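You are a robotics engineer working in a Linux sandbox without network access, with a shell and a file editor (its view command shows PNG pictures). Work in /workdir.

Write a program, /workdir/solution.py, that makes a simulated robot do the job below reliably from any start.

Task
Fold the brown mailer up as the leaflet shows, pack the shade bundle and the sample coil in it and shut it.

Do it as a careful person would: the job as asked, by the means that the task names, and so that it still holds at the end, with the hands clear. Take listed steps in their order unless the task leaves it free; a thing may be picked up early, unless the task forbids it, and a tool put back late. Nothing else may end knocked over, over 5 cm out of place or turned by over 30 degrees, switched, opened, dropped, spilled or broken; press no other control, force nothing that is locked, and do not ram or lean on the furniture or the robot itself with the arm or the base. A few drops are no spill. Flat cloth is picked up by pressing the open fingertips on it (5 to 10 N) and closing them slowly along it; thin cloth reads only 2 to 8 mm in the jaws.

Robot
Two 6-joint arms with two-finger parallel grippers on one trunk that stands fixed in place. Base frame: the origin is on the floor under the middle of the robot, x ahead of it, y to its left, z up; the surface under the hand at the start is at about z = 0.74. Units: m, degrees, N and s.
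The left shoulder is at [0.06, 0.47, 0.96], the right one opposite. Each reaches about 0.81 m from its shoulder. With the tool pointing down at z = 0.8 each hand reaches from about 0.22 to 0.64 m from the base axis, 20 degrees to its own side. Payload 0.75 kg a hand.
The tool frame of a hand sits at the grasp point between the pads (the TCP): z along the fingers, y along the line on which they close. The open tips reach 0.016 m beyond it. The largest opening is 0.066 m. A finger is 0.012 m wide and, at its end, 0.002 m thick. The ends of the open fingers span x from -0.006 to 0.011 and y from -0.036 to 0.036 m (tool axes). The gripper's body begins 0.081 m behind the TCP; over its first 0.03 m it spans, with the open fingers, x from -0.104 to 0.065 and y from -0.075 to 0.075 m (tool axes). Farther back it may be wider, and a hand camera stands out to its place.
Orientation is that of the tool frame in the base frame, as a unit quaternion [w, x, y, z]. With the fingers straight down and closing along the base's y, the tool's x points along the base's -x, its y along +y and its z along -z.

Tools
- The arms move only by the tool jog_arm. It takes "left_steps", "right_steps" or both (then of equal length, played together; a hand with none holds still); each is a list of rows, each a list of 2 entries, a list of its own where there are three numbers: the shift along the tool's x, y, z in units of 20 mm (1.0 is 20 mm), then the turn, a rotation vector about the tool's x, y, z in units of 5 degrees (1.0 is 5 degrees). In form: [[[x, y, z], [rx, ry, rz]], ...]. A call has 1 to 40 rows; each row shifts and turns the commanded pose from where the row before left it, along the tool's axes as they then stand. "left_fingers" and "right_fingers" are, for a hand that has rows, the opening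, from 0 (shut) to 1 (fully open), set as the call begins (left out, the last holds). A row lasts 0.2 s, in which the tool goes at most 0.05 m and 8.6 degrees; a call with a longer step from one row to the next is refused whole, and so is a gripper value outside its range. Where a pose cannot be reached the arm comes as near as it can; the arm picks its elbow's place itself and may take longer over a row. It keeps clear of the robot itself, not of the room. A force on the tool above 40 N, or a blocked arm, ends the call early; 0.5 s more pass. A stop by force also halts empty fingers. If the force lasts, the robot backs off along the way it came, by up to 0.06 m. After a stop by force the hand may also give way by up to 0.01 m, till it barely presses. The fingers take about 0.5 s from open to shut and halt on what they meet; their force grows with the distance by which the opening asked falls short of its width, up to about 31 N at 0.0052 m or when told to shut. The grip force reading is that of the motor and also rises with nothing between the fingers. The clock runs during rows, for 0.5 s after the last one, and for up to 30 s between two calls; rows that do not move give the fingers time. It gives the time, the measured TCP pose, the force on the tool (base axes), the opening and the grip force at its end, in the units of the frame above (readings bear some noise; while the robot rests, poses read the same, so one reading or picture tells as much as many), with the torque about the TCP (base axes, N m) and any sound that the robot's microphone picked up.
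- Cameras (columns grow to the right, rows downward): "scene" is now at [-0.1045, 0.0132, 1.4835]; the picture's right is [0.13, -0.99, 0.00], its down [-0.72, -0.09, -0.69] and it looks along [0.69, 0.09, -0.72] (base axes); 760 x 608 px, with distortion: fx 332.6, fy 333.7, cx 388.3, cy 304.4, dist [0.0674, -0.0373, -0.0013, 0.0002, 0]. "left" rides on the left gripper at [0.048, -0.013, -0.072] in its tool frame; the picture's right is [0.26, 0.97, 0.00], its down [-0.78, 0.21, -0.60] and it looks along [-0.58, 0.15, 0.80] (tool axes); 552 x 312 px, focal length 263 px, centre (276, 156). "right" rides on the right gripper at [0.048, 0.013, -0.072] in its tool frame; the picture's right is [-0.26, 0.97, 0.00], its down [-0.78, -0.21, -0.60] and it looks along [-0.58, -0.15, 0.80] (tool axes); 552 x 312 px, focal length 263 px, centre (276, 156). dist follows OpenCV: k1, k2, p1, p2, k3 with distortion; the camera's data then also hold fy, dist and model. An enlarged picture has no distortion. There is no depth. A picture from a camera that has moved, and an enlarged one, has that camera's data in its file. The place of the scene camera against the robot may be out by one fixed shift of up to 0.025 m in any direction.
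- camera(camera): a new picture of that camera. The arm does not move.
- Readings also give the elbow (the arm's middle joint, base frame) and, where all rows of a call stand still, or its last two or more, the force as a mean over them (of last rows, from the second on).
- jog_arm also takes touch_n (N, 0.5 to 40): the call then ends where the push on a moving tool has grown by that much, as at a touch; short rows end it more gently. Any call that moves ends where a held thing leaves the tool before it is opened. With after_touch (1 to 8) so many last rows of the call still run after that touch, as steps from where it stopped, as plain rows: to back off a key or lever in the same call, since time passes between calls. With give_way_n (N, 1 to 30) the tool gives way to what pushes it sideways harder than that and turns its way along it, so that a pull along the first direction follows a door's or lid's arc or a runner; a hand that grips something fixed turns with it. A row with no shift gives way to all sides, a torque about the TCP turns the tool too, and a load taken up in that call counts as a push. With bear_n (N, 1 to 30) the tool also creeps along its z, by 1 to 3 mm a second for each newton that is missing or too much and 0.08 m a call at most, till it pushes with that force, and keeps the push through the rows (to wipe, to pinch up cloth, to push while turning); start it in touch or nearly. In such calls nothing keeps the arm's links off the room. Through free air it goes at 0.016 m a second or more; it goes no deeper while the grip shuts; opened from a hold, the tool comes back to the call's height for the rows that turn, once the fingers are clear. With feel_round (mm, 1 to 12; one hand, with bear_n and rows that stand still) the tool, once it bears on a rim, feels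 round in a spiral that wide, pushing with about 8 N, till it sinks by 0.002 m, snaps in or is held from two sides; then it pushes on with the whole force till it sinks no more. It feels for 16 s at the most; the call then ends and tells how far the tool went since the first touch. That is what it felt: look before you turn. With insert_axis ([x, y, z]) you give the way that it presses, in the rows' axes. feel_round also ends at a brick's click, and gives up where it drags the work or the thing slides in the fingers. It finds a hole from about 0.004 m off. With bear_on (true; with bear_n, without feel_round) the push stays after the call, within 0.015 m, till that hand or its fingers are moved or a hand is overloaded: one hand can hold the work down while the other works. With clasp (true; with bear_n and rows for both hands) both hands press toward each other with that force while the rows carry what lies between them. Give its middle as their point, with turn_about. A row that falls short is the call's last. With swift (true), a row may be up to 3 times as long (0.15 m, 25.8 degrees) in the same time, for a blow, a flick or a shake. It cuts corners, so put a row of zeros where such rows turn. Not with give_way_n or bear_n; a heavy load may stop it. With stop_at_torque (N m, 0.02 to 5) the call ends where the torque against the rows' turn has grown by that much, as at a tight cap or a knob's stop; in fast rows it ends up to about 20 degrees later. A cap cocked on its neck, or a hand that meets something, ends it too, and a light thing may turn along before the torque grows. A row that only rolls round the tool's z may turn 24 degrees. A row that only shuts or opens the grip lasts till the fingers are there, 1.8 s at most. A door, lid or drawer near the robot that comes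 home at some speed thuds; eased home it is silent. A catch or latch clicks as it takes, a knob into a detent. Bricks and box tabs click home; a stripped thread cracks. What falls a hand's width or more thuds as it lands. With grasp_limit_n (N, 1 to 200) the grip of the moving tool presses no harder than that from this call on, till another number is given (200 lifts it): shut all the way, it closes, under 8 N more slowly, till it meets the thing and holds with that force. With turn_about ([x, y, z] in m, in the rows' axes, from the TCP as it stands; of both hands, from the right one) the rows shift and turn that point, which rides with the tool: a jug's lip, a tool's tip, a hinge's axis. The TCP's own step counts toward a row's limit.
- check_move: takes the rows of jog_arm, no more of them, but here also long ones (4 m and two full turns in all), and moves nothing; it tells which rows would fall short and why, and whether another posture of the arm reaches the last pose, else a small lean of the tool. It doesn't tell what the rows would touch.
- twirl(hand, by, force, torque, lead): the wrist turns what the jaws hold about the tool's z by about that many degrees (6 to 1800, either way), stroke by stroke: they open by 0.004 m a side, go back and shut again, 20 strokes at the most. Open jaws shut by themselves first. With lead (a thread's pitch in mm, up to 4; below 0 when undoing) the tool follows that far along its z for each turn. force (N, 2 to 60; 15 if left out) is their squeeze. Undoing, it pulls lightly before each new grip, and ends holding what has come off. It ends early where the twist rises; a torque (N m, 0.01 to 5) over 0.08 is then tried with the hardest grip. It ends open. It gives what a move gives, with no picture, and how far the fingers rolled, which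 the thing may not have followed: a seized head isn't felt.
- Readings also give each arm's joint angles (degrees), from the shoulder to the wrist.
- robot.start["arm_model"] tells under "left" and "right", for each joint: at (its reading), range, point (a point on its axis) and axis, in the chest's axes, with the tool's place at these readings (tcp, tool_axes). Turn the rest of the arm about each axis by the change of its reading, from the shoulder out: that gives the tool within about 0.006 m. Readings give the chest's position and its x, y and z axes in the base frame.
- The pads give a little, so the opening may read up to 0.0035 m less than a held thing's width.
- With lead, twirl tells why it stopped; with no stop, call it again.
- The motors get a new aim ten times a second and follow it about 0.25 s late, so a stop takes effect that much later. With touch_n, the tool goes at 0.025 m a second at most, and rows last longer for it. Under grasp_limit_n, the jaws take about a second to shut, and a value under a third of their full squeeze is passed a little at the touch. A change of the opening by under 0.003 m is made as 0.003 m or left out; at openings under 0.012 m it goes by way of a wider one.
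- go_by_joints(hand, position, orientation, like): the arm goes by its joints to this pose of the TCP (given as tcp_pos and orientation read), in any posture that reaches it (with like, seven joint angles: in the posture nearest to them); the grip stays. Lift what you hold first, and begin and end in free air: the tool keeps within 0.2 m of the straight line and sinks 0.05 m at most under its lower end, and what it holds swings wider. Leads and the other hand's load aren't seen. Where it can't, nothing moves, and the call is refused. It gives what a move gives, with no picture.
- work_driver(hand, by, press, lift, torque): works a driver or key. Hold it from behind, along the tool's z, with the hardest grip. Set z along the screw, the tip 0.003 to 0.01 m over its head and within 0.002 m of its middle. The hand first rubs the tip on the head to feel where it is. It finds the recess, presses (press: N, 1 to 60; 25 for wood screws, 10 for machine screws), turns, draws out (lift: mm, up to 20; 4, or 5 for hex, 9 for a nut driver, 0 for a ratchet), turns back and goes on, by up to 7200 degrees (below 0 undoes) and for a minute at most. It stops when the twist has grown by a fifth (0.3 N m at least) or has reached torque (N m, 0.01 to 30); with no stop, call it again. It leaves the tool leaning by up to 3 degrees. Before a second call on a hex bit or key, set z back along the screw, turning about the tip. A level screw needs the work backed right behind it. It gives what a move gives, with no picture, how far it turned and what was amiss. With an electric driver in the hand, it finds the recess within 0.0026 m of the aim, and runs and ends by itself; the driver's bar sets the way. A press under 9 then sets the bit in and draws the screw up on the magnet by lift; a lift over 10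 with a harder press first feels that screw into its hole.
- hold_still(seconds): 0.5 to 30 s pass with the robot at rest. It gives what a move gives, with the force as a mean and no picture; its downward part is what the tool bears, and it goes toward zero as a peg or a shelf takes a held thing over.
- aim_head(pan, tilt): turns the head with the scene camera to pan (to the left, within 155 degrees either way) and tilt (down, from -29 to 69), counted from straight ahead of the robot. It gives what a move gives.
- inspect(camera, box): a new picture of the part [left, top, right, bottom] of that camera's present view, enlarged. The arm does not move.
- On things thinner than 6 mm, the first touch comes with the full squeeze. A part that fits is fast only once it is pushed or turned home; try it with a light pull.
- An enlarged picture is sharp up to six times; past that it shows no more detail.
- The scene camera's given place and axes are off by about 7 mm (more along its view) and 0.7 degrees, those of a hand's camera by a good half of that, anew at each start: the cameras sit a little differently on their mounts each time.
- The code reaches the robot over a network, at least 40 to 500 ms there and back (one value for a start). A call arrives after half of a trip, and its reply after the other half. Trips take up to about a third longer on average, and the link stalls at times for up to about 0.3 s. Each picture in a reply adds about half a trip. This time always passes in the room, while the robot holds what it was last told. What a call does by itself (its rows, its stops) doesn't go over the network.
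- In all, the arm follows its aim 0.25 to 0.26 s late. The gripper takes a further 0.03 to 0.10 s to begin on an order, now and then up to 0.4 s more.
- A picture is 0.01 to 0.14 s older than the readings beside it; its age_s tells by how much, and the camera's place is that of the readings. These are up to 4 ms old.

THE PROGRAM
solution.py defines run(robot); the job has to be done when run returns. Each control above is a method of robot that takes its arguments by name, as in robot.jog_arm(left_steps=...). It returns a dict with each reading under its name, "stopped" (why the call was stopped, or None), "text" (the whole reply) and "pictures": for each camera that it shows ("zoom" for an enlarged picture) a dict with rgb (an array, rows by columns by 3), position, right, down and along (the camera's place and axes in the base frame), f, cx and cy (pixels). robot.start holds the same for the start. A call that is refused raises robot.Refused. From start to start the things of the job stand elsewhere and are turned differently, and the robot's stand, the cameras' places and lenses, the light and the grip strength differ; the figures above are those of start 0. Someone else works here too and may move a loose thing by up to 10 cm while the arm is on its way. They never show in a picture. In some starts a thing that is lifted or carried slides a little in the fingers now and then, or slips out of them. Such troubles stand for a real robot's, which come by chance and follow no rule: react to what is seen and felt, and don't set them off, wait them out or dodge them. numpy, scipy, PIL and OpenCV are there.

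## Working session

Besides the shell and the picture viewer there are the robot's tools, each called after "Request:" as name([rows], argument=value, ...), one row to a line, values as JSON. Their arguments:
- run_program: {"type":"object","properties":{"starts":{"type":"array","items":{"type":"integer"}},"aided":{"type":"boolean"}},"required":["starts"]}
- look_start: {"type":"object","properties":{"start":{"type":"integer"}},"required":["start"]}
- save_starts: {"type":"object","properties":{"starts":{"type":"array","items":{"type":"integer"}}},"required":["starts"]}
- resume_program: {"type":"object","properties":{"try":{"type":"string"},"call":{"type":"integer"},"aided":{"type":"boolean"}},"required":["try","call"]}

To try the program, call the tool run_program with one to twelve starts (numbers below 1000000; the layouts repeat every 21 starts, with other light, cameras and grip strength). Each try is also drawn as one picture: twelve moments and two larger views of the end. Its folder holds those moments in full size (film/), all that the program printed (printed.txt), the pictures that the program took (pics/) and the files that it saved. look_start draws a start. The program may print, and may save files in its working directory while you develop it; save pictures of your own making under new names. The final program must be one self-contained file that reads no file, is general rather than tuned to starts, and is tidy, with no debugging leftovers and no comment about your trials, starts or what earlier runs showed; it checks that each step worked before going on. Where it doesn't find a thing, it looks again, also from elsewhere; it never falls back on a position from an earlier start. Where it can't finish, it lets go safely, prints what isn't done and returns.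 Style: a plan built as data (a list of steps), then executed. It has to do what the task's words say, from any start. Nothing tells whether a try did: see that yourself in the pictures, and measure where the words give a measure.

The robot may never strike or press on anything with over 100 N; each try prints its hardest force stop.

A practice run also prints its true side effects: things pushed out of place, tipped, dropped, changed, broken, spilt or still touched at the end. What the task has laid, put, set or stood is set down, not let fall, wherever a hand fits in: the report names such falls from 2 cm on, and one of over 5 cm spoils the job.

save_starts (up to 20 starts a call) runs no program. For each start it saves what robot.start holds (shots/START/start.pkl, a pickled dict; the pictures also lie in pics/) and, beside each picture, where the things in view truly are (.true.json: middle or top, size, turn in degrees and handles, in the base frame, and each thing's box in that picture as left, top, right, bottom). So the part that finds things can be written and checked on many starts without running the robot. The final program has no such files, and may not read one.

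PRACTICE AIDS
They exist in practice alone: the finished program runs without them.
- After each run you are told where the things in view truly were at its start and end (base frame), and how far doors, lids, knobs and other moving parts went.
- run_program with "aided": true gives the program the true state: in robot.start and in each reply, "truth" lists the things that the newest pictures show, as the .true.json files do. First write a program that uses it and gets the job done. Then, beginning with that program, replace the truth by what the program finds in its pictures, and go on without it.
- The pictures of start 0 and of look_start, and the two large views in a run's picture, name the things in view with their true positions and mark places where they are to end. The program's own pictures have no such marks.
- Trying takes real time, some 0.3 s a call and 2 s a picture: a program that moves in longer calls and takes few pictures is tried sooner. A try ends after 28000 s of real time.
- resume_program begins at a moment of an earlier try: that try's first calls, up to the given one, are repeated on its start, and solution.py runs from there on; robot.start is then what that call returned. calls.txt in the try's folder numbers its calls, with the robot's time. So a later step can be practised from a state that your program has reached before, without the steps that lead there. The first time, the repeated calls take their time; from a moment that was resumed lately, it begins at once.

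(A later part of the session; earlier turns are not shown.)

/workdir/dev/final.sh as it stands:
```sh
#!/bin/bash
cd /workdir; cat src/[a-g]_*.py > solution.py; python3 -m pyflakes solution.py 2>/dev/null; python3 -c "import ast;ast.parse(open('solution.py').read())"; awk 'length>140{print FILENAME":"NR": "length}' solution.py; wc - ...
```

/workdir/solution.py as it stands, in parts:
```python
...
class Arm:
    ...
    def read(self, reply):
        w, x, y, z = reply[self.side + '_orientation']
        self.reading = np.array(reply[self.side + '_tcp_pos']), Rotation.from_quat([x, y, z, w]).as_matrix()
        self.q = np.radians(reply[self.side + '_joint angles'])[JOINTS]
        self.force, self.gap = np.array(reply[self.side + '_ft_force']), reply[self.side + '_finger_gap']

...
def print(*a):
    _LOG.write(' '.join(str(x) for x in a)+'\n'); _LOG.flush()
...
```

```bash
cd /workdir && sed -n 331,650p src/f_steps.py; cat src/g_plan.py
```

```text
    def __init__(self, mailer, s):
        super().__init__(mailer.at(93.3 * s, -3, 1.4), mailer.way(s, 0))
        self.face = mailer.way(0, -1)

    def spot(self, outer, rolled, along):
        """The point behind the inner panel, along mm from its crease."""
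        return self.at(outer, 59) + self.way(outer + rolled / 2, .0068, 0) + self.way(outer + rolled, along, -3) / 1e3

    def hand(self, lean):
        return turn(np.cross(UP, self.face) * np.radians(10 - max(lean, 0) / 4.2)) @ tool(self.out, lean, self.face)


def reach_side(job, arm):
    """Brings the fingers to a side wall, however far it is rolled. Returns the wall and the stages still to go."""
    m, s = job.mailer, -arm.sign
    outer, rolled = m[arm.side + ' outer'], m[arm.side + ' top'] + m[arm.side + ' inner']
    flat = m.on(arm.side + ' inner', 215 * s, 0)[2] < TABLE + .025 and rolled < 50
    if flat:
        lift_side(job, arm)
    wall = SideWall(job.mailer, s)
    if outer + rolled > 235:
        arm.finger(wall.hand(-4), wall.out, .039)
        job.rig.swing({arm: (m.at(100 * s, -3, 85), wall.hand(-4))}, {arm: .6})
        return wall, []
    if outer + rolled > 130:
        R = wall.hand(38)
        arm.finger(R, wall.out, .064)
        job.rig.swing({arm: (wall.at(outer, 85, -25) + UP * .05, R)}, {arm: .97})
        job.rig.move({arm: [(wall.at(outer, 70, -22), R), (wall.at(outer, 48, -5), R), (wall.at(80, 46, -2), wall.hand(33))]})
        return wall, wall.STAGES[4:]
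    R, lower = wall.hand(42), wall.way(73, -.015, 0)
    if not flat:
        arm.point, under = TIP, wall.spot(outer, rolled, 57) + lower
        job.rig.swing({arm: (under + wall.out * .04 + UP * .04, R)}, {arm: 0})
        job.rig.move({arm: [(under + wall.out * .03, R), (under, R)]})
    job.rig.move({arm: [(wall.spot(a, b, 57) + lower, R, wall.way(a + b, 0, 1.5))
                        for a, b in ((20, 20), (35, 28), (45, 32)) if a + b > min(outer + rolled, 70)]}, .012)
    return wall, wall.STAGES


def roll_side(job, arm):
    """Raises the side wall, rolls it over the ears with one finger on either side, and wipes its tab into the slot."""
    hold_box(job, job.other(arm))
    job.done.discard('nudged')
    job.rig.heard = ''
    wall, stages = reach_side(job, arm)
    for outer, rolled, gap, lean in stages:
        arm.finger(wall.hand(lean), -wall.out, gap / 1e3)
        p = wall.spot(outer, rolled, np.interp(rolled, (66, 103), (35, 40)))
        job.rig.move({arm: [(p, wall.hand(lean), wall.way(outer + rolled, 0, 2.5))]}, .012, grip={arm: gap / 66})
    for gap, z in ((35, 19), (31, 10), (20, 10), (9, 12)):
        arm.finger(wall.hand(-4), wall.out, gap / 1e3)
        p = job.mailer.at(-95.5 * arm.sign, -3, z)
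        job.rig.move({arm: [(p, wall.hand(-4))]}, .012, grip={arm: gap / 66 if gap > 10 else 0}, pause=2)
    job.rig.grip({arm: 0}, 11)
    height = arm.tip[2]
    for force in range(12, 41, 4):
        job.rig.move({arm: [(*arm.aim, -force * UP)]}, pause=1)
        if 'click' in job.rig.heard or arm.tip[2] < height - .005 or np.linalg.norm(arm.force) > 26:
            break
    job.rig.move({arm: [(arm.aim[0] - UP * .003, arm.aim[1])]})
    job.rig.grip({arm: .17})
    let_go(job, arm)
    job.done.add(f'rolled {arm.side}')
    job.expect({f'{arm.side} {panel}': angle for panel, angle in
                (('outer', 90), ('top', 79), ('inner', 101), ('front ear', 90), ('back ear', 90))})


def seat_side(job, arm):
    """Presses the top of the rolled side wall until its tab clicks home in the slot."""
    hold_box(job, job.other(arm))
    m, s = job.mailer, -arm.sign
    R, arm.point = tool(m.way(s, 0), 3, m.way(-s, 0)), TIP
    job.rig.swing({arm: (m.at(87 * s, 0, 110), R)}, {arm: 0})
    job.rig.move({arm: [(m.at(87 * s, 0, 68), R), (m.at(87 * s, 0, 62), R), (m.at(87 * s, 0, 62), R, -26 * UP)]}, pause=4)
    withdraw(job, arm)
    job.done.remove(f'rolled {arm.side}')
    if 'click' not in job.rig.heard:
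        raise Trouble('the tab did not click')
    job.done.add(f'locked {arm.side}')
    job.expect({arm.side + ' top': 88, arm.side + ' inner': 91})


def grasp_axes(arm, spot, faces):
    """The most upright tool axes with which the arm reaches a spot, the camera side toward one of faces."""
    for tilt in range(0, 31, 3):
        options = []
        for face in faces:
            R = tool(arm.chain.points[0] - spot, tilt, face)
            q = arm.chain.posture(spot - R @ TIP - UP * .02, R)
            if q is not None:
                options.append((abs(q[5]), R))
        if options:
            return min(options, key=lambda option: option[0])[1]
    raise Trouble(f'the {arm.side} arm cannot reach its place')


def pick_up(job, name, seen):
    """Grasps the bundle or the coil, after a close look at it, and lifts it just off the table."""
    arm = job.toward(seen.spot)[0]
    for _ in range(4):
        aimed, way = seen, np.array([cos(seen.yaw), sin(seen.yaw), 0])
        faces = (way, -way) if name == 'bundle' else ((0, -arm.sign, 0), (-1, 0, 0))
        R, arm.point = grasp_axes(arm, seen.spot + UP * .007, faces), TIP
        job.rig.swing({arm: (seen.spot + UP * .107 + R[:, 0] * .03, R)}, {arm: 1})
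        seen = locate(job.hand_picture(arm), name)
        if not seen or seen.whole and np.linalg.norm(seen.spot - aimed.spot) < .025:
            break
    if not (seen and seen.whole):
        raise Trouble(f'the {name} is not where it was seen')
    if name == 'bundle':
        R = turn(UP * np.radians(wrap(seen.yaw - aimed.yaw, 180))) @ R
    job.rig.move({arm: [(seen.spot + UP * .037, R), (seen.spot + UP * .007, R)]}, .015)
    job.rig.grip({arm: 0}, 14)
    job.rig.carrier = arm
    job.rig.move({arm: [(seen.spot + UP * .019, R)]})
    if abs(arm.gap + .002 - GOODS[name].width) > .005:
        raise Trouble(f'the {name} is not between the fingers')
    return arm


def set_down(job, arm, floor, R):
    job.rig.move({arm: [(floor + UP * .015, R)]})
    job.rig.move({arm: [(floor + UP * .007, R, -2 * UP)]}, .005)
    job.rig.carrier = None
    job.rig.grip({arm: min(1, (arm.gap + .006) / .066)})


def room_at(mailer, places):
    """How far each place is from where the blank and the hands will sweep."""
    swept = np.vstack([rims(m, UP * 2)[0][::3, :2] for m in way_crosswise(mailer)])
    offset = np.abs(places - [WORK_X, 0])
    return np.min([np.linalg.norm(places[:, None] - swept, axis=2).min(1) - .01, np.linalg.norm(offset, axis=1) - .26,
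                   np.max(offset - [.09, .39], 1)], 0)


def make_room(job, name):
    """Notes that a good lies out of the way, or else moves it to the nearest place that does."""
    seen = job.find(name)
    corner = [(x, np.copysign(y, seen.spot[1])) for x in np.arange(.48, .57, .01) for y in np.arange(.28, .41, .01)]
    places = np.array([seen.spot[:2], *corner])
    room = room_at(job.mailer, places) - GOODS[name].length / 2 - .004
    if room[0] > min(0, room.max() - .015):
        job.done.add('room for ' + name)
        return
    floor = np.r_[places[np.argmax(np.minimum(room, .02) - .02 * np.linalg.norm(places - places[0], axis=1))], TABLE]
    arm = pick_up(job, name, seen)
    R = arm.aim[1]
    set_down(job, arm, floor, R)
    job.rig.move({arm: [(floor + UP * .067, R)]})


def pack(job, name):
    """Carries a good low over the table, just over the side wall, and sets it down in the mailer."""
    hands_off(job)
    arm, m = pick_up(job, name, job.find(name)), job.mailer
    R = tool(m.way(0, -1), 4, m.way(arm.sign, 0))
    job.rig.swing({arm: (m.at(-260 * arm.sign, -20, 22), R)})
    job.rig.move({arm: [(m.at(-190 * arm.sign, -15, 24), R), (m.at(-180 * arm.sign, -15, 86), R),
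                        (m.at(0, -5, 86), R), (m.at(0, 1, 75), R)]})
    set_down(job, arm, m.at(0, 1) + UP * GOODS[name].floor, R)
    job.rig.move({arm: [(m.at(0, 0, 75), R), (m.at(0, -25, 130), R), (m.at(-200 * arm.sign, -40, 150), R)]})


def fold_tuck(job, arm):
    """Takes the tuck flap by its side edge and rolls it over."""
    hold_box(job, job.other(arm))
    s = -arm.sign

    def hold(lid, tuck, x=50):
        m = job.mailer.changed({'lid': lid, 'tuck': tuck})
        return m.on('tuck', x * s, 238), pointing(m.along('tuck', -s, -.1), m.along('tuck', 0, 1))
    lid, tuck, arm.point = job.mailer['lid'], job.mailer['tuck'], TIP
    job.rig.swing({arm: hold(lid, tuck, 150)}, {arm: .7})
    job.rig.move({arm: [hold(lid, tuck)]})
    job.rig.grip({arm: 0})
    job.rig.move({arm: [hold(lid + t / 20, t) for t in range(15, 121, 15)]}, pause=25)
    job.rig.move({arm: [hold(lid + t / 20, t) for t in (90, 62)]})
    job.rig.move({arm: [arm.aim, hold(lid + 3, 62, 150)]}, grip={arm: .3}, pause=1)
    job.expect({'tuck': 62})


def fold_wing(job, arm):
    """Takes a wing by its corner and rolls it over."""
    hold_box(job, job.other(arm))
    s, wing, arm.point = -arm.sign, arm.side + ' wing', TIP

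    def hold(angle, depth=0):
        m = job.mailer.changed({wing: angle})
        R = pointing(m.along(wing, -s, -.68), m.along(wing, 0, -1))
        return m.on(wing, 112 * s, 162) + R[:, 2] * depth, R
    start = job.mailer[wing]
    job.rig.swing({arm: hold(start, -.06)}, {arm: .7})
    job.rig.move({arm: [hold(start)]})
    job.rig.grip({arm: 0})
    job.rig.move({arm: [hold(t) for t in np.linspace(start, 113, 9)]}, pause=15)
    job.rig.move({arm: [hold(t) for t in (100, 80, 62)]})
    job.rig.move({arm: [hold(62), hold(62, -.05)]}, grip={arm: .3}, pause=1)
    job.expect({wing: 62})


def crease_wing(job, arm):
    """Squeezes a wing flat against the lid, so that it springs back no farther than upright."""
    hold_box(job, job.other(arm))
    m, s = job.mailer, -arm.sign
    R, arm.point = pointing(m.along('lid', -s, -.45), m.along('lid', 0, -1)), TIP

    def spot(x, z=3):
        return m.on('lid', x * s, 162 + .45 * (x - 45), z)
    job.rig.swing({arm: (spot(150), R)}, {arm: .85})
    job.rig.move({arm: [(spot(100, 4) - m.along('lid', 0, .015), R), (spot(70, 4), R, m.way(-1.5 * s, 0)),
                        (spot(47), R, m.way(-s, 0))]}, .012)
    job.rig.move({arm: [(spot(47), R)]}, grip={arm: 0}, pause=5)
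    job.rig.call('hold_still', seconds=2.5)
    job.rig.grip({arm: .85})
    job.rig.move({arm: [(spot(70), R), (spot(150), R)]})
    job.expect({arm.side + ' wing': 95})


def on_lid(mailer, lid, depth, off=0):
    """The point outside the lid, depth mm from the tuck flap's crease, when the lid stands at an angle."""
    return mailer.changed({'lid': lid}).on('lid', 0, 210 - depth, -1.4 - off)


def tuck_lid(job, arm):
    """Draws the lid down with one finger while the other turns the tuck flap in behind the front wall."""
    hands_off(job)
    job.done.discard('pressed')
    m, s, holder = job.mailer, -arm.sign, job.other(arm)
    spring = np.interp(m['lid'], (0, 50), (1, -.3))  # a lid that rests half shut does not push back

    def hand(tilt):
        return turn(m.way(1, 0) * np.radians(tilt)) @ tool(m.way(s, 0), 15, m.way(s, 0))

    def drawn(lid, off=0):
        if lid < 5:
            return on_lid(m, lid, 0) + m.way(0, 1 + off, lid / 10 - 13) / 1e3, hand(0)
        inward = m.changed({'lid': lid}).along('lid', 0, 0, 1)
        return on_lid(m, lid, 12, off), hand(np.clip(5 - lid / 4, -8, 0)), 2 * spring * inward

    def lead(way, gap=.066):
        job.rig.move({arm: way}, .011, grip={arm: gap / .066})
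        if holder.tip[2] < TABLE + .056:
            raise Trouble('the holding hand slipped off the side wall')
        if np.linalg.norm(arm.tip - arm.aim[0]) > .016:
            raise Trouble('the lid is stuck')

    def straddle(lid, tuck):
        far = on_lid(m, lid, 36)
        _, y, z = (far - m.changed({'lid': lid, 'tuck': tuck}).on('tuck', 0, 246, -1.4)) @ m.axes
        R, gap = hand(np.degrees(np.arctan2(z, y))), min(np.hypot(y, z), .066)
        arm.finger(R, m.way(0, 1), gap)
        lead([(far, R, m.way(0, (tuck - 70) / 40, -2.5 * spring))], gap)

    press(job, holder, m.at(-88.5 * s, 18, 62), tool(m.way(-s, 0), 42, m.way(0, -1)), m.way(1.5 * s, 0, -15))
    p, R = drawn(m['lid'], 14)[:2]
    arm.finger(R, m.way(0, 1), .066)
    job.rig.swing({arm: (p + UP * .08 + m.way(.03 * s, 0), tool(m.way(s, 0), 30, m.way(s, 0)))}, {arm: 1})
    lead([(p, R), drawn(m['lid'])])
    for angles in ((-35, -22), (-10, 0), (10, 20), (30, 40, 50)):
        if angles[-1] > m['lid']:
            lead([drawn(max(t, m['lid'])) for t in angles])
    lead([(on_lid(m, 52, 28), hand(-8), -3 * spring * UP)])
    for lid, tuck in ((50, 66), (50, 80), (50, 94), (50, 106), (52, 118), (60, 118), (68, 117)):
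        straddle(lid, tuck)
    R = hand(0)
    lead([(on_lid(m, 72, 36), hand(18), -5 * UP), (on_lid(m, 76, 36), R, -6 * UP)], arm.opening * .066)
    arm.finger(R, m.way(0, 1), .06)
    lead([(on_lid(m, 78, 30), R, -6 * UP)], .06)
    withdraw(job, holder)
    job.rig.move({arm: [(on_lid(m, 84, 30), R, -8 * UP)]}, .005, pause=3)
    withdraw(job, arm)
    job.expect({'lid': 86, 'tuck': 93})


def press_lid(job, arm):
    """Presses the lid home and holds it there so that its crease sets."""
    m, side = job.mailer, job.mailer.way(-arm.sign, 0)
    R = tool(side, 10, side)
    press(job, arm, on_lid(m, m['lid'], 30), R, -6 * UP)
    job.rig.move({arm: [(on_lid(m, 90, 30), R, -12 * UP), (on_lid(m, 92, 30), R, -20 * UP)]}, .005, pause=5)
    job.rig.call('hold_still', seconds=10)
    withdraw(job, arm)
    job.done.add('pressed')
    job.expect({'lid': 90, 'tuck': 90})


def lower_load(job):
    """Lowers what a hand still carries until it rests on something."""
    arm, job.rig.carrier = job.rig.carrier, None
    p, R = arm.aim
    while arm.gap > .012 and p[2] > TABLE + .011 and arm.tip[2] < p[2] + .004:
        p = p - UP * .004
        job.rig.move({arm: [(p, R)]})


def recover(job):
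    """Opens fingers that may hold something and draws the hands clear of the mailer, the holding one last."""
    if job.rig.carrier:
        lower_load(job)
    for arm in sorted((job.left, job.right), key=lambda arm: arm is job.holder):
        if arm.aim[0][2] < TABLE + .22:
            job.rig.move({arm: [arm.aim]}, grip={} if arm.fist else {arm: np.clip(arm.gap / .066 + .25, 0, 1)}, pause=2)
            withdraw(job, arm, .15)
        job.rig.anchor(arm)
    job.holder = None
    review(job)


def review(job):
    """Gets the free hands out of the view and looks at the mailer."""
    job.park()
    if job.mounts:
        job.look()


# ---------------------------------------------------------------- the plan

Step = namedtuple('Step', 'stage goal act details done tries', defaults=(4,))


def make_plan(job):
    """The steps in the leaflet's order. A step names its goal, the act that achieves it, and how that is checked."""
    left, right = job.left, job.right

    def past(panel, angle):
        return lambda: job.mailer[panel] > angle

    def noted(fact):
        return lambda: fact in job.done

    def packed(name):
        return lambda: name in job.packed

    def lies_crosswise():
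        return job.mailer['front'] > 30 or lies_at(job.mailer, crosswise(job.mailer), .012, 6)

    def faces_robot():
        return job.holder or lies_at(job.mailer, FACING, .04, 12)

    def back_upright():
        return job.mailer['back'] > (82 if 'nudged' in job.done else 87.5) or job.mailer['right outer'] > 80

    def shut():
        return 'pressed' in job.done and job.mailer['lid'] > 86

    def rolled(arm):
        return lambda: (job.done & {f'rolled {arm.side}', f'locked {arm.side}'} and job.mailer[f'{arm.side} outer'] > 80
                        and job.mailer[f'{arm.side} top'] + job.mailer[f'{arm.side} inner'] > 168)

    plan = [Step('survey', 'find the blank', find_blank, (), lambda: job.mailer),
            Step('survey', 'calibrate the arms', calibrate, (), lambda: job.mounts)]
    plan += [Step('walls', f'move the {name} out of the way', make_room, (name,), noted(f'room for {name}'), 6)
             for name in GOODS]
    plan += [Step('walls', 'lay the blank crosswise', slide_blank, (), lies_crosswise, 10),
             Step('walls', 'fold up the front wall', raise_front, (), past('front', 55)),
             Step('walls', 'lift the back wall', lift_back, (), past('back', 30)),
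             Step('walls', 'fold up the back wall', raise_back, (), past('back', 78)),
             Step('sides', 'turn the mailer to face the robot', face_robot, (), faces_robot)]
    plan += [Step('sides', f'fold in the {arm.side} {wall} ear', fold_ear, (arm, wall), past(f'{arm.side} {wall} ear', 60))
             for arm in (left, right) for wall in ('front', 'back')]
    plan += [Step('sides', 'set the back wall upright', right_back, (), back_upright, 8)]
    for arm in (right, left):
        plan += [Step('sides', f'roll the {arm.side} side wall over', roll_side, (arm,), rolled(arm), 6),
                 Step('sides', f'lock the {arm.side} side wall', seat_side, (arm,), noted(f'locked {arm.side}'))]
    plan += [Step('goods', 'set the mailer in place for packing', face_robot, (), faces_robot)]
    plan += [Step('goods', f'pack the {name}', pack, (name,), packed(name)) for name in GOODS]
    plan += [Step('flaps', 'set the mailer in place for its flaps', face_robot, (), faces_robot),
             Step('flaps', 'fold the tuck flap', fold_tuck, (right,), past('tuck', 50))]
    for arm in (right, left):
        plan += [Step('flaps', f'fold the {arm.side} wing', fold_wing, (arm,), past(f'{arm.side} wing', 50)),
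                 Step('flaps', f'crease the {arm.side} wing', crease_wing, (arm,), past(f'{arm.side} wing', 87))]
    return plan + [Step('lid', 'tuck the lid in', tuck_lid, (left,), past('lid', 74), 5),
                   Step('lid', 'press the lid shut', press_lid, (left,), shut)]


def attempt(goal, act, *arguments):
    """Carries out an act and tells whether it ran through."""
    try:
        act(*arguments)
    except (Trouble, np.linalg.LinAlgError, ValueError) as trouble:
        print(f'Could not {goal}: {trouble}')
        return False
    return True


def carry_out(job, step):
    """Does a step and looks at the outcome. Tells whether the robot is still able to go on."""
    if attempt(step.goal, step.act, job, *step.details) and attempt('see the outcome', review, job):
        return True
    return any(attempt('get the hands clear', recover, job) for _ in range(3))


def complete(job, steps):
    """Works on the first of the steps that does not hold until all do. Returns the step that it gave up on, if any."""
    tries = Counter()
    while True:
        step = next((step for step in steps if not step.done()), None)
        if step is None or tries[step.goal] == step.tries or not carry_out(job, step):
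            return step
        tries[step.goal] += 1


def run(robot):
    job = Job(robot)
    plan = make_plan(job)
    for _, steps in groupby(plan, lambda step: step.stage):
        failed = complete(job, list(steps))
        if failed:
            attempt('get the hands clear', recover, job)
            print('Not done: ' + '; '.join(step.goal for step in plan[plan.index(failed):]) + '.')
            return
    print('The mailer is folded, packed and shut.')
```

```bash
cd /workdir && echo "== 111"; awk '/== [0-9]+ pack the bundle/{p=1} /set the mailer in place for its flaps|fold the tuck/{p=0} p' runs/106_start111/log.txt | cut -c1-230 | sed 's/F=8.*Rbe[^ ]*//' | tail -45; echo "== 118"; awk '/== [0-9]+ fold the tuck/{p=1} /fold the right wing/{p=0} p' runs/106_start118/log.txt | cut -c1-110 | tail -40
```

```text
== 111
   see bundle (array([ 532.6, -365.6]), 168, False) [ 539. -365.  -12.]
~[295] r [355 145 108] e[-1 -1 1] F[ 1 -6 1] M(359,-3,-90.2)  Ro=90 Rt=89 Ri=90
   see bundle (array([ 532.6, -368.8]), 168, True) [ 539. -365.  -12.]
~[297] r [365 173 6] e[ 0 -2 -1] F[ 0 -1 1] M(359,-3,-90.2)  Ro=90 Rt=89 Ri=90
~[298] r [365 173 4] e[ 1 -3 -3] F[0 0 4] M(359,-3,-90.2)  Ro=90 Rt=89 Ri=90
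~[299] r [366 172 15] e[ 1 -3 -4] F[ 0 0 -2] M(359,-3,-90.2)  Ro=90 Rt=89 Ri=90
~[300] r [260 -17 21] e[ 1 1 -1] F[-1 3 -3] M(359,-3,-90.2)  Ro=90 Rt=89 Ri=90
~[301] r [-3 3 74] e[-2 0 -1] F[ 6 -5 0] M(359,-3,-90.2)  Ro=90 Rt=89 Ri=90
~[302] r [-1 2 16] e[-1 0 -2] F[0 0 1] M(359,-3,-90.2)  Ro=90 Rt=89 Ri=90
~[303] r [-1 2 11] e[-1 0 1] F[-3 1 9] M(359,-3,-90.2)  Ro=90 Rt=89 Ri=90
~[304] r [0 3 8] e[ 1 0 -2] F[-1 0 1] M(358,-3,-90.2)  Ro=90 Rt=89 Ri=90
~[305] r [197 -36 150] e[-2 0 0] F[-4 3 0] M(358,-3,-90.2)  Ro=90 Rt=89 Ri=90
~[306] l [-333 -30 228] e[ 0 -1 -2] F[-1 -4 -2] r [327 -27 229] e[ 1 0 -1] F[-2 4 1] M(358,-3,-90.2)  Ro=90 Rt=89 Ri=90
[307] look 0.86 e(-0.5 1.6 0.4)  M(358,-3,-90.2)  Ro=90 Rt=89 Ri=90 bundle
== 307 pack the coil
~[308] l [-482 -29 230] e[1 1 0] F[-1 4 2] r [476 -26 231] e[0 0 1] F[0 4 1] M(358,-3,-90.2)  Ro=90 Rt=89 Ri=90
   see coil (array([499. , 278.2]), 30, True) [ 508.  285. -125.]
~[310] l [-282 108 107] e[ 0 -2 0] F[-3 -6 0] M(358,-3,-90.2)  Ro=90 Rt=89 Ri=90
   see coil (array([509. , 281.5]), 170, True) [ 508.  285. -125.]
~[312] l [-287 148 5] e[-1 -2 -2] F[-1 -4 0] M(358,-3,-90.2)  Ro=90 Rt=89 Ri=90
~[313] l [-287 147 3] e[-1 -3 -4] F[-2 -5 2] M(358,-3,-90.2)  Ro=90 Rt=89 Ri=90
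~[314] l [-288 147 16] e[-2 -4 -3] F[-1 -1 -3] M(358,-3,-90.2)  Ro=90 Rt=89 Ri=90
  [315] stopped in row 12 (left hand): the held thing left the tool; the commanded pose is now the measured one
~[315] l [-258 8 22] e[ 2 28 0] F[-1 -1 0] M(358,-3,-90.2)  Ro=90 Rt=89 Ri=90
Could not pack the coil: a move was stopped: stopped in row 12 (left hand): the held thing left the tool; the commanded pose is now the measured one
~[316] l [-257 9 24] e[1 1 1] F[ 0 -1 -3] M(358,-3,-90.2)  Ro=90 Rt=89 Ri=90
~[317] l [-256 7 205] e[1 2 5] F[ 0 0 -3] M(358,-3,-90.2)  Ro=90 Rt=89 Ri=90
~[320] l [-334 -31 231] e[-1 -2 1] F[2 4 1] r [327 -26 230] e[0 1 0] F[ 3 -3 0] M(358,-3,-90.2)  Ro=90 Rt=89 Ri=90
[321] look 0.85 e(-0.4 1.6 0.5)  M(358,-3,-90.2)  Ro=90 Rt=89 Ri=90 bundle
== 321 pack the coil
~[322] l [-482 -29 231] e[2 0 1] F[0 4 1] r [475 -26 231] e[-1 0 1] F[-1 4 0] M(358,-3,-90.2)  Ro=90 Rt=89 Ri=90
   see coil (array([390.7, 254.8]), 25, True) [396. 261. -63.]
~[324] l [-259 2 107] e[0 0 0] F[-4 -4 0] M(358,-3,-90.2)  Ro=90 Rt=89 Ri=90
   see coil (array([397.6, 256.9]), 168, True) [396. 261. -63.]
~[326] l [-262 40 8] e[-1 1 1] F[ 0 -1 2] M(358,-3,-90.2)  Ro=90 Rt=89 Ri=90
~[327] l [-262 40 7] e[-1 1 0] F[0 0 4] M(358,-3,-90.2)  Ro=90 Rt=89 Ri=90
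~[328] l [-262 40 19] e[-1 2 0] F[ 2 3 -2] M(358,-3,-90.2)  Ro=90 Rt=89 Ri=90
~[329] l [-259 -20 22] e[2 1 0] F[ 3 4 -4] M(358,-3,-90.2)  Ro=90 Rt=89 Ri=90
~[330] l [ 0 2 74] e[ 0 -1 -1] F[-7 -4 0] M(358,-3,-90.2)  Ro=90 Rt=89 Ri=90
~[331] l [ 0 3 35] e[1 0 1] F[1 0 2] M(358,-3,-90.2)  Ro=90 Rt=89 Ri=90
~[332] l [ 0 2 29] e[1 0 2] F[-4 -3 6] M(358,-3,-90.2)  Ro=90 Rt=89 Ri=90
~[333] l [ 0 3 26] e[ 0 0 -1] F[1 0 1] M(358,-3,-90.2)  Ro=90 Rt=89 Ri=90
~[334] l [-199 -37 151] e[1 3 1] F[5 4 0] M(358,-3,-90.2)  Ro=90 Rt=89 Ri=90
~[335] l [-333 -28 231] e[0 1 1] F[1 4 2] r [327 -26 230] e[1 0 0] F[ 2 -3 -1] M(358,-3,-90.2)  Ro=90 Rt=89 Ri=90
[336] look 0.86 e(-0.4 1.7 0.5)  M(358,-3,-90.2)  Ro=90 Rt=89 Ri=90 bundle coil
== 118
== 391 tuck the lid in
~[392] l [-37 -52 40] e[ 3 -1 2] F[ 1 0 -3] M(364,3,-89.1) F=89 B=90 Lid=-28 T=74 Lfe=89 Lbe=89 Lo=90 Lt=89 Li
~[393] l [-63 -53 133] e[ 3 -2 1] F[ 1 0 -3] M(364,3,-89.1) F=89 B=90 Lid=-28 T=68 Lfe=89 Lbe=89 Lo=90 Lt=89 L
~[394] l [-323 -30 230] e[4 0 0] F[2 3 1] M(364,3,-89.3) F=89 B=90 Lid=-28 T=68 Lfe=89 Lbe=89 Lo=90 Lt=89 Li=9
[395] look 0.66 e(2.0 -0.4 0.1)  M(364,3,-89.3) F=89 B=90 Lid=-28 T=68 Lfe=89 Lbe=89 Lo=90 Lt=89 Li=90 Lw=100 
~[396] r [ 93 16 164] e[ 3 -1 2] F[ 3 -4 0] M(364,3,-89.1) F=89 B=90 Lid=-28 T=68 Lfe=89 Lbe=89 Lo=90 Lt=89 Li
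~[397] r [94 15 61] e[ 4 -3 -1] F[ 3 0 12] M(364,3,-89.1) F=89 B=90 Lid=-28 T=68 Lfe=89 Lbe=89 Lo=90 Lt=89 Li=
~[398] l [-28 120 207] e[ 0 -2 0] F[-6 -6 0] r [94 15 61] e[ 3 -3 -1] F[ 3 -1 12] M(364,3,-89.1) F=89 B=90 Lid
~[399] l [ 4 108 130] e[2 1 2] F[ 9 9 -1] r [94 15 61] e[ 3 -3 -1] F[ 2 0 12] M(364,3,-89.1) F=89 B=90 Lid=-28
~[400] l [ 3 95 137] e[1 2 1] F[8 8 0] r [94 15 61] e[ 3 -3 -1] F[ 2 0 12] M(364,3,-89.1) F=89 B=90 Lid=-25 T=
~[401] l [ 2 60 148] e[0 4 1] F[ 8 7 -2] r [94 14 61] e[ 3 -3 -1] F[ 2 0 11] M(364,3,-89.1) F=89 B=91 Lid=-6 T
~[402] l [ 3 24 144] e[ 1 -1 1] F[6 7 0] r [94 14 61] e[ 3 -3 -1] F[ 1 0 11] M(364,3,-89.1) F=89 B=91 Lid=17 T
~[403] l [ 5 -13 121] e[3 1 3] F[0 2 3] r [94 14 61] e[ 3 -3 -1] F[ 3 0 12] M(364,3,-89.1) F=89 B=91 Lid=46 T=
~[404] l [ 5 -4 108] e[ 4 -1 2] F[-4 -3 2] r [94 14 61] e[ 3 -3 -1] F[ 2 -1 12] M(364,3,-89.1) F=89 B=91 Lid=4
~[405] l [ 5 4 105] e[ 3 -2 2] F[-6 -5 2] r [94 15 61] e[ 3 -3 -1] F[ 1 1 13] M(363,3,-89.1) F=89 B=91 Lid=46 
~[406] l [ 5 5 104] e[ 3 -1 2] F[7 3 0] r [93 15 61] e[ 3 -3 -1] F[ 2 0 12] M(363,3,-89.1) F=89 B=91 Lid=48 T=
~[407] l [ 5 4 104] e[ 3 -2 1] F[5 3 0] r [93 15 61] e[ 3 -3 -1] F[ 1 0 12] M(363,3,-89.1) F=89 B=91 Lid=50 T=
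~[408] l [ 4 2 103] e[ 2 -4 0] F[5 3 1] r [93 15 61] e[ 3 -3 -1] F[ 3 0 12] M(363,3,-89.1) F=89 B=91 Lid=50 T=
~[409] l [ 5 -1 102] e[ 3 -5 0] F[3 0 1] r [93 15 61] e[ 3 -3 -1] F[ 2 0 12] M(363,3,-89.1) F=89 B=91 Lid=53 T
~[410] l [ 5 -4 96] e[ 3 -3 2] F[ 0 -2 5] r [93 15 61] e[ 3 -3 -1] F[ 0 0 12] M(363,3,-89.1) F=89 B=90 Lid=59 
~[411] l [ 5 -9 88] e[ 3 -3 2] F[ 1 -1 4] r [93 15 61] e[ 3 -3 -1] F[ 1 0 11] M(364,3,-89.1) F=89 B=90 Lid=67 
~[412] l [ 5 -13 79] e[ 3 -4 1] F[-2 -3 3] r [93 14 61] e[ 3 -3 -1] F[ 2 0 13] M(364,3,-89.1) F=89 B=91 Lid=74
~[413] l [ 0 -9 75] e[-2 5 -2] F[6 6 1] r [93 15 61] e[ 3 -3 -1] F[ 1 0 12] M(363,3,-89.1) F=89 B=91 Lid=77 T=
~[414] l [ -1 -11 75] e[-3 3 -2] F[4 5 0] r [126 18 127] e[ 2 -1 0] F[-3 5 -2] M(362,3,-89.1) F=89 B=91 Lid=77
~[415] l [ 0 -12 65] e[-3 1 -5] F[-2 1 5] M(360,4,-89.1) F=89 B=91 Lid=86 T=94 Lfe=89 Lbe=89 Lo=90 Lt=89 Li=90
~[416] l [ -8 -14 138] e[ 2 -1 0] F[-1 0 -3] M(360,4,-89.1) F=89 B=91 Lid=86 T=94 Lfe=89 Lbe=89 Lo=90 Lt=89 Li
~[417] l [-323 -24 230] e[3 0 0] F[2 3 0] r [336 -36 230] e[2 0 0] F[-3 4 1] M(360,4,-89.0) F=89 B=91 Lid=86 T
~[418] l [-184 -8 140] e[ 3 -1 0] F[0 0 1] M(360,4,-89.1) F=89 B=91 Lid=86 T=94 Lfe=89 Lbe=90 Lo=90 Lt=89 Li=9
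~[420] l [-324 -25 228] e[ 2 -1 -2] F[-2 1 -3] M(360,4,-89.0) F=89 B=91 Lid=86 T=94 Lfe=89 Lbe=90 Lo=90 Lt=89 
[421] look 0.79 e(0.8 -0.1 0.4)  M(360,4,-89.0) F=89 B=91 Lid=86 T=94 Lfe=89 Lbe=90 Lo=90 Lt=89 Li=90 Lw=100 R
== 421 press the lid shut
~[422] l [ 3 -20 167] e[2 0 1] F[-6 -4 -1] M(360,4,-89.1) F=89 B=91 Lid=86 T=94 Lfe=89 Lbe=90 Lo=90 Lt=89 Li=9
~[423] l [ 4 -20 65] e[ 3 0 -1] F[2 2 4] M(360,4,-89.1) F=89 B=91 Lid=86 T=94 Lfe=89 Lbe=90 Lo=90 Lt=89 Li=90 
~[424] l [ 3 -20 59] e[ 1 -2 2] F[-1 -1 17] M(358,6,-89.1) F=89 B=91 Lid=91 T=88 Lfe=89 Lbe=90 Lo=90 Lt=89 Li=
~[426] l [ -3 -20 139] e[ 3 -1 0] F[ 0 0 -4] M(358,6,-89.1) F=89 B=91 Lid=91 T=88 Lfe=89 Lbe=90 Lo=90 Lt=89 Li
~[427] l [-320 -23 230] e[ 4 -1 0] F[3 5 1] M(358,6,-89.0) F=89 B=91 Lid=91 T=88 Lfe=89 Lbe=90 Lo=90 Lt=89 Li=
~[428] l [-185 -12 140] e[ 3 -2 0] F[1 2 2] M(358,6,-89.1) F=89 B=91 Lid=91 T=88 Lfe=89 Lbe=90 Lo=90 Lt=89 Li=
~[430] l [-322 -23 228] e[ 3 -1 -2] F[-1 0 -2] M(358,6,-89.0) F=89 B=91 Lid=91 T=88 Lfe=89 Lbe=90 Lo=90 Lt=89 
[431] look 0.81 e(1.0 0.5 0.5)  M(358,6,-89.0) F=89 B=91 Lid=91 T=88 Lfe=89 Lbe=90 Lo=90 Lt=89 Li=90 Lw=100 Rf
The mailer is folded, packed and shut.
```

```bash
cd /workdir && echo "== 119"; grep -n -B14 -A14 'not between' runs/106_start119/log.txt | cut -c1-120; ls runs/106_start119 | head -20; cat dev/sum.py
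```

```text
== 119
283-~[287] l [-333 -23 230] e[0 2 0] F[2 5 1] r [ 41 -52 38] e[ 2 -2 0] F[ 1 2 10] M(359,-3,-89.4) F=89 B=89 Lid=-40 T=1
284-[288] look 0.79 e(-0.8 -0.0 -0.5)  M(359,-3,-89.4) F=89 B=89 Lid=-40 T=1 Lfe=89 Lbe=89 Lo=90 Lt=89 Li=91 Rfe=89 Rbe=
285-== 288 pack the bundle
286-~[289] r [ 38 -51 36] e[ 0 -1 -2] F[ 0 0 -3] M(360,-4,-89.4) F=89 B=89 Lid=-40 T=1 Lfe=89 Lbe=89 Lo=90 Lt=89 Li=91 R
287-~[290] r [ 65 -51 131] e[ 0 -1 -1] F[ 1 -1 -4] M(360,-4,-89.4) F=89 B=89 Lid=-40 T=1 Lfe=89 Lbe=89 Lo=90 Lt=89 Li=91
288-~[291] r [325 -32 229] e[-1 1 -1] F[-3 5 0] M(360,-4,-89.5) F=89 B=89 Lid=-40 T=1 Lfe=89 Lbe=89 Lo=90 Lt=89 Li=91 Rf
289-[292] look 0.89 e(-0.7 1.4 -0.2)  M(360,-4,-89.5) F=89 B=89 Lid=-40 T=1 Lfe=89 Lbe=89 Lo=90 Lt=89 Li=91 Rfe=89 Rbe=8
290-~[293] l [-484 -24 230] e[0 1 0] F[-1 4 0] r [475 -33 229] e[-1 1 -1] F[0 5 1] M(360,-4,-89.4) F=89 B=89 Lid=-40 T=1
291-   see bundle (array([ 529.2, -379.9]), 160, False) [ 536. -379.  160.]
292-~[295] r [367 136 107] e[ 0 -2 0] F[ 2 -6 0] M(360,-4,-89.4) F=89 B=89 Lid=-40 T=1 Lfe=89 Lbe=89 Lo=90 Lt=89 Li=91 R
293-   see bundle (array([ 532., -382.]), 160, True) [ 536. -379.  160.]
294-~[297] r [380 166 6] e[ 0 -3 -1] F[ 0 -3 2] M(360,-4,-89.4) F=89 B=89 Lid=-40 T=1 Lfe=89 Lbe=89 Lo=90 Lt=89 Li=91 Rf
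295-~[298] r [381 167 5] e[ 1 -2 -2] F[0 1 2] M(360,-4,-89.4) F=89 B=89 Lid=-40 T=1 Lfe=89 Lbe=89 Lo=90 Lt=89 Li=91 Rfe=
296-~[299] r [381 163 16] e[ 1 -5 -3] F[-1 -2 -2] M(360,-4,-89.4) F=89 B=89 Lid=-40 T=1 Lfe=89 Lbe=89 Lo=90 Lt=89 Li=91 
297:Could not pack the bundle: the bundle is not between the fingers
298-~[301] r [381 165 17] e[ 1 -4 -2] F[-1 2 -3] M(360,-4,-89.4) F=89 B=89 Lid=-40 T=1 Lfe=89 Lbe=89 Lo=90 Lt=89 Li=91 R
299-~[302] r [380 168 198] e[ 0 -1 -2] F[-1 -1 -3] M(360,-4,-89.4) F=89 B=89 Lid=-40 T=1 Lfe=89 Lbe=89 Lo=90 Lt=89 Li=91
300-~[304] l [-334 -26 230] e[0 0 0] F[-2 -3 -1] r [326 -31 231] e[0 1 1] F[0 4 0] M(360,-4,-89.5) F=89 B=89 Lid=-40 T=1
301-[305] look 0.86 e(-0.6 1.4 -0.1)  M(360,-4,-89.5) F=89 B=89 Lid=-40 T=1 Lfe=89 Lbe=89 Lo=90 Lt=89 Li=91 Rfe=89 Rbe=8
302-== 305 pack the bundle
303-~[306] l [-483 -24 230] e[1 1 0] F[0 4 0] r [475 -34 229] e[-1 1 -1] F[-1 4 0] M(360,-4,-89.4) F=89 B=89 Lid=-40 T=1
304-   see bundle (array([ 459.9, -326. ]), 160, False) [ 466. -325.  160.]
305-~[308] r [313 68 107] e[ 0 -1 0] F[ 2 -5 0] M(360,-4,-89.4) F=89 B=89 Lid=-40 T=1 Lfe=89 Lbe=89 Lo=90 Lt=89 Li=91 Rf
306-   see bundle (array([ 461.1, -327.6]), 159, True) [ 466. -325.  160.]
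307-~[310] r [326 96 7] e[ 1 -2 0] F[ 1 -1 1] M(360,-4,-89.4) F=89 B=89 Lid=-40 T=1 Lfe=89 Lbe=89 Lo=90 Lt=89 Li=91 Rfe=
308-~[311] r [326 97 7] e[ 1 -1 0] F[ 0 -2 2] M(360,-4,-89.4) F=89 B=89 Lid=-40 T=1 Lfe=89 Lbe=89 Lo=90 Lt=89 Li=91 Rfe=
309-~[312] r [327 95 17] e[ 2 -3 -2] F[ 0 1 -3] M(360,-4,-89.4) F=89 B=89 Lid=-40 T=1 Lfe=89 Lbe=89 Lo=90 Lt=89 Li=91 Rf
310-~[313] r [260 -19 22] e[1 0 0] F[-3 3 -4] M(360,-4,-89.4) F=89 B=89 Lid=-40 T=1 Lfe=89 Lbe=89 Lo=90 Lt=89 Li=91 Rfe=
311-~[314] r [-1 0 74] e[-1 -2 -1] F[ 8 -5 0] M(360,-4,-89.5) F=89 B=89 Lid=-40 T=1 Lfe=89 Lbe=89 Lo=90 Lt=89 Li=91 Rfe=
calls.txt
film
film.png
log.txt
looks.pkl
pics
printed.txt
shots.pkl
solution.py
state_111.pkl
state_131.pkl
state_150.pkl
state_159.pkl
state_171.pkl
state_177.pkl
state_194.pkl
state_200.pkl
state_205.pkl
state_236.pkl
state_241.pkl
"""sum.py RUN : one-paragraph summary of each start of a run: repeated steps, troubles, last state"""
import sys,glob,re,collections
for d in sorted(glob.glob('/workdir/runs/%03d_*'%int(sys.argv[1])),key=lambda d:int(d.split('start')[1])):
    L=open(d+'/log.txt').read().split('\n'); c=collections.Counter(re.sub(r'== \d+ ','',l) for l in L if l.startswith('== '))
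    print('##',d[14:],'again:',{k:v for k,v in c.items() if v>1})
    last=''
    for l in L:
        if l.startswith('== '): last=l
        if re.search('Could not|Error|Not done|stopped in|thud|!!',l) and 'left the tool' not in l: print('   ',last,'|',l.strip()[:170])
    print('   ',last,'|',([l for l in L if 'M(' in l] or [''])[-1][:230])
```

```bash
cd /workdir && bash dev/final.sh && python3 - <<'E'
import ast,re,collections
src=open('/workdir/solution.py').read(); t=ast.parse(src)
used=collections.Counter()
for n in ast.walk(t):
    if isinstance(n,ast.Name) and isinstance(n.ctx,ast.Load): used[n.id]+=1
    if isinstance(n,ast.Attribute) and isinstance(n.ctx,ast.Load): used[n.attr]+=1
for n in ast.walk(t):
    names=[]
    if isinstance(n,(ast.FunctionDef,ast.ClassDef)): names=[n.name]
    elif isinstance(n,ast.Name) and isinstance(n.ctx,ast.Store): names=[n.id]
    elif isinstance(n,ast.Attribute) and isinstance(n.ctx,ast.Store): names=[n.attr]
    elif isinstance(n,(ast.Import,ast.ImportFrom)): names=[a.asname or a.name for a in n.names]
    for k in names:
        if not used[k] and not k.startswith('_') and k!='run': print('unused',k,n.lineno)
for f in ast.walk(t):
    if isinstance(f,ast.FunctionDef):
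        loads={n.id for n in ast.walk(f) if isinstance(n,ast.Name) and isinstance(n.ctx,ast.Load)}
        for n in ast.walk(f):
            if isinstance(n,ast.Name) and isinstance(n.ctx,ast.Store) and n.id not in loads and n.id!='_': print('local unused',f.name,n.id,n.lineno)
        for a in f.args.args:
            if a.arg not in loads and a.arg!='self': print('arg unused',f.name,a.arg)
print(re.findall(r'open\(|truth|pickle|imwrite',src))
E
grep -n "print(" solution.py; cp solution.py dev/solution_clean_107.py
```

```text
1590 solution.py
[]
1559:        print(f'Could not {goal}: {trouble}')
1588:            print('Not done: ' + '; '.join(step.goal for step in plan[plan.index(failed):]) + '.')
1590:    print('The mailer is folded, packed and shut.')
```

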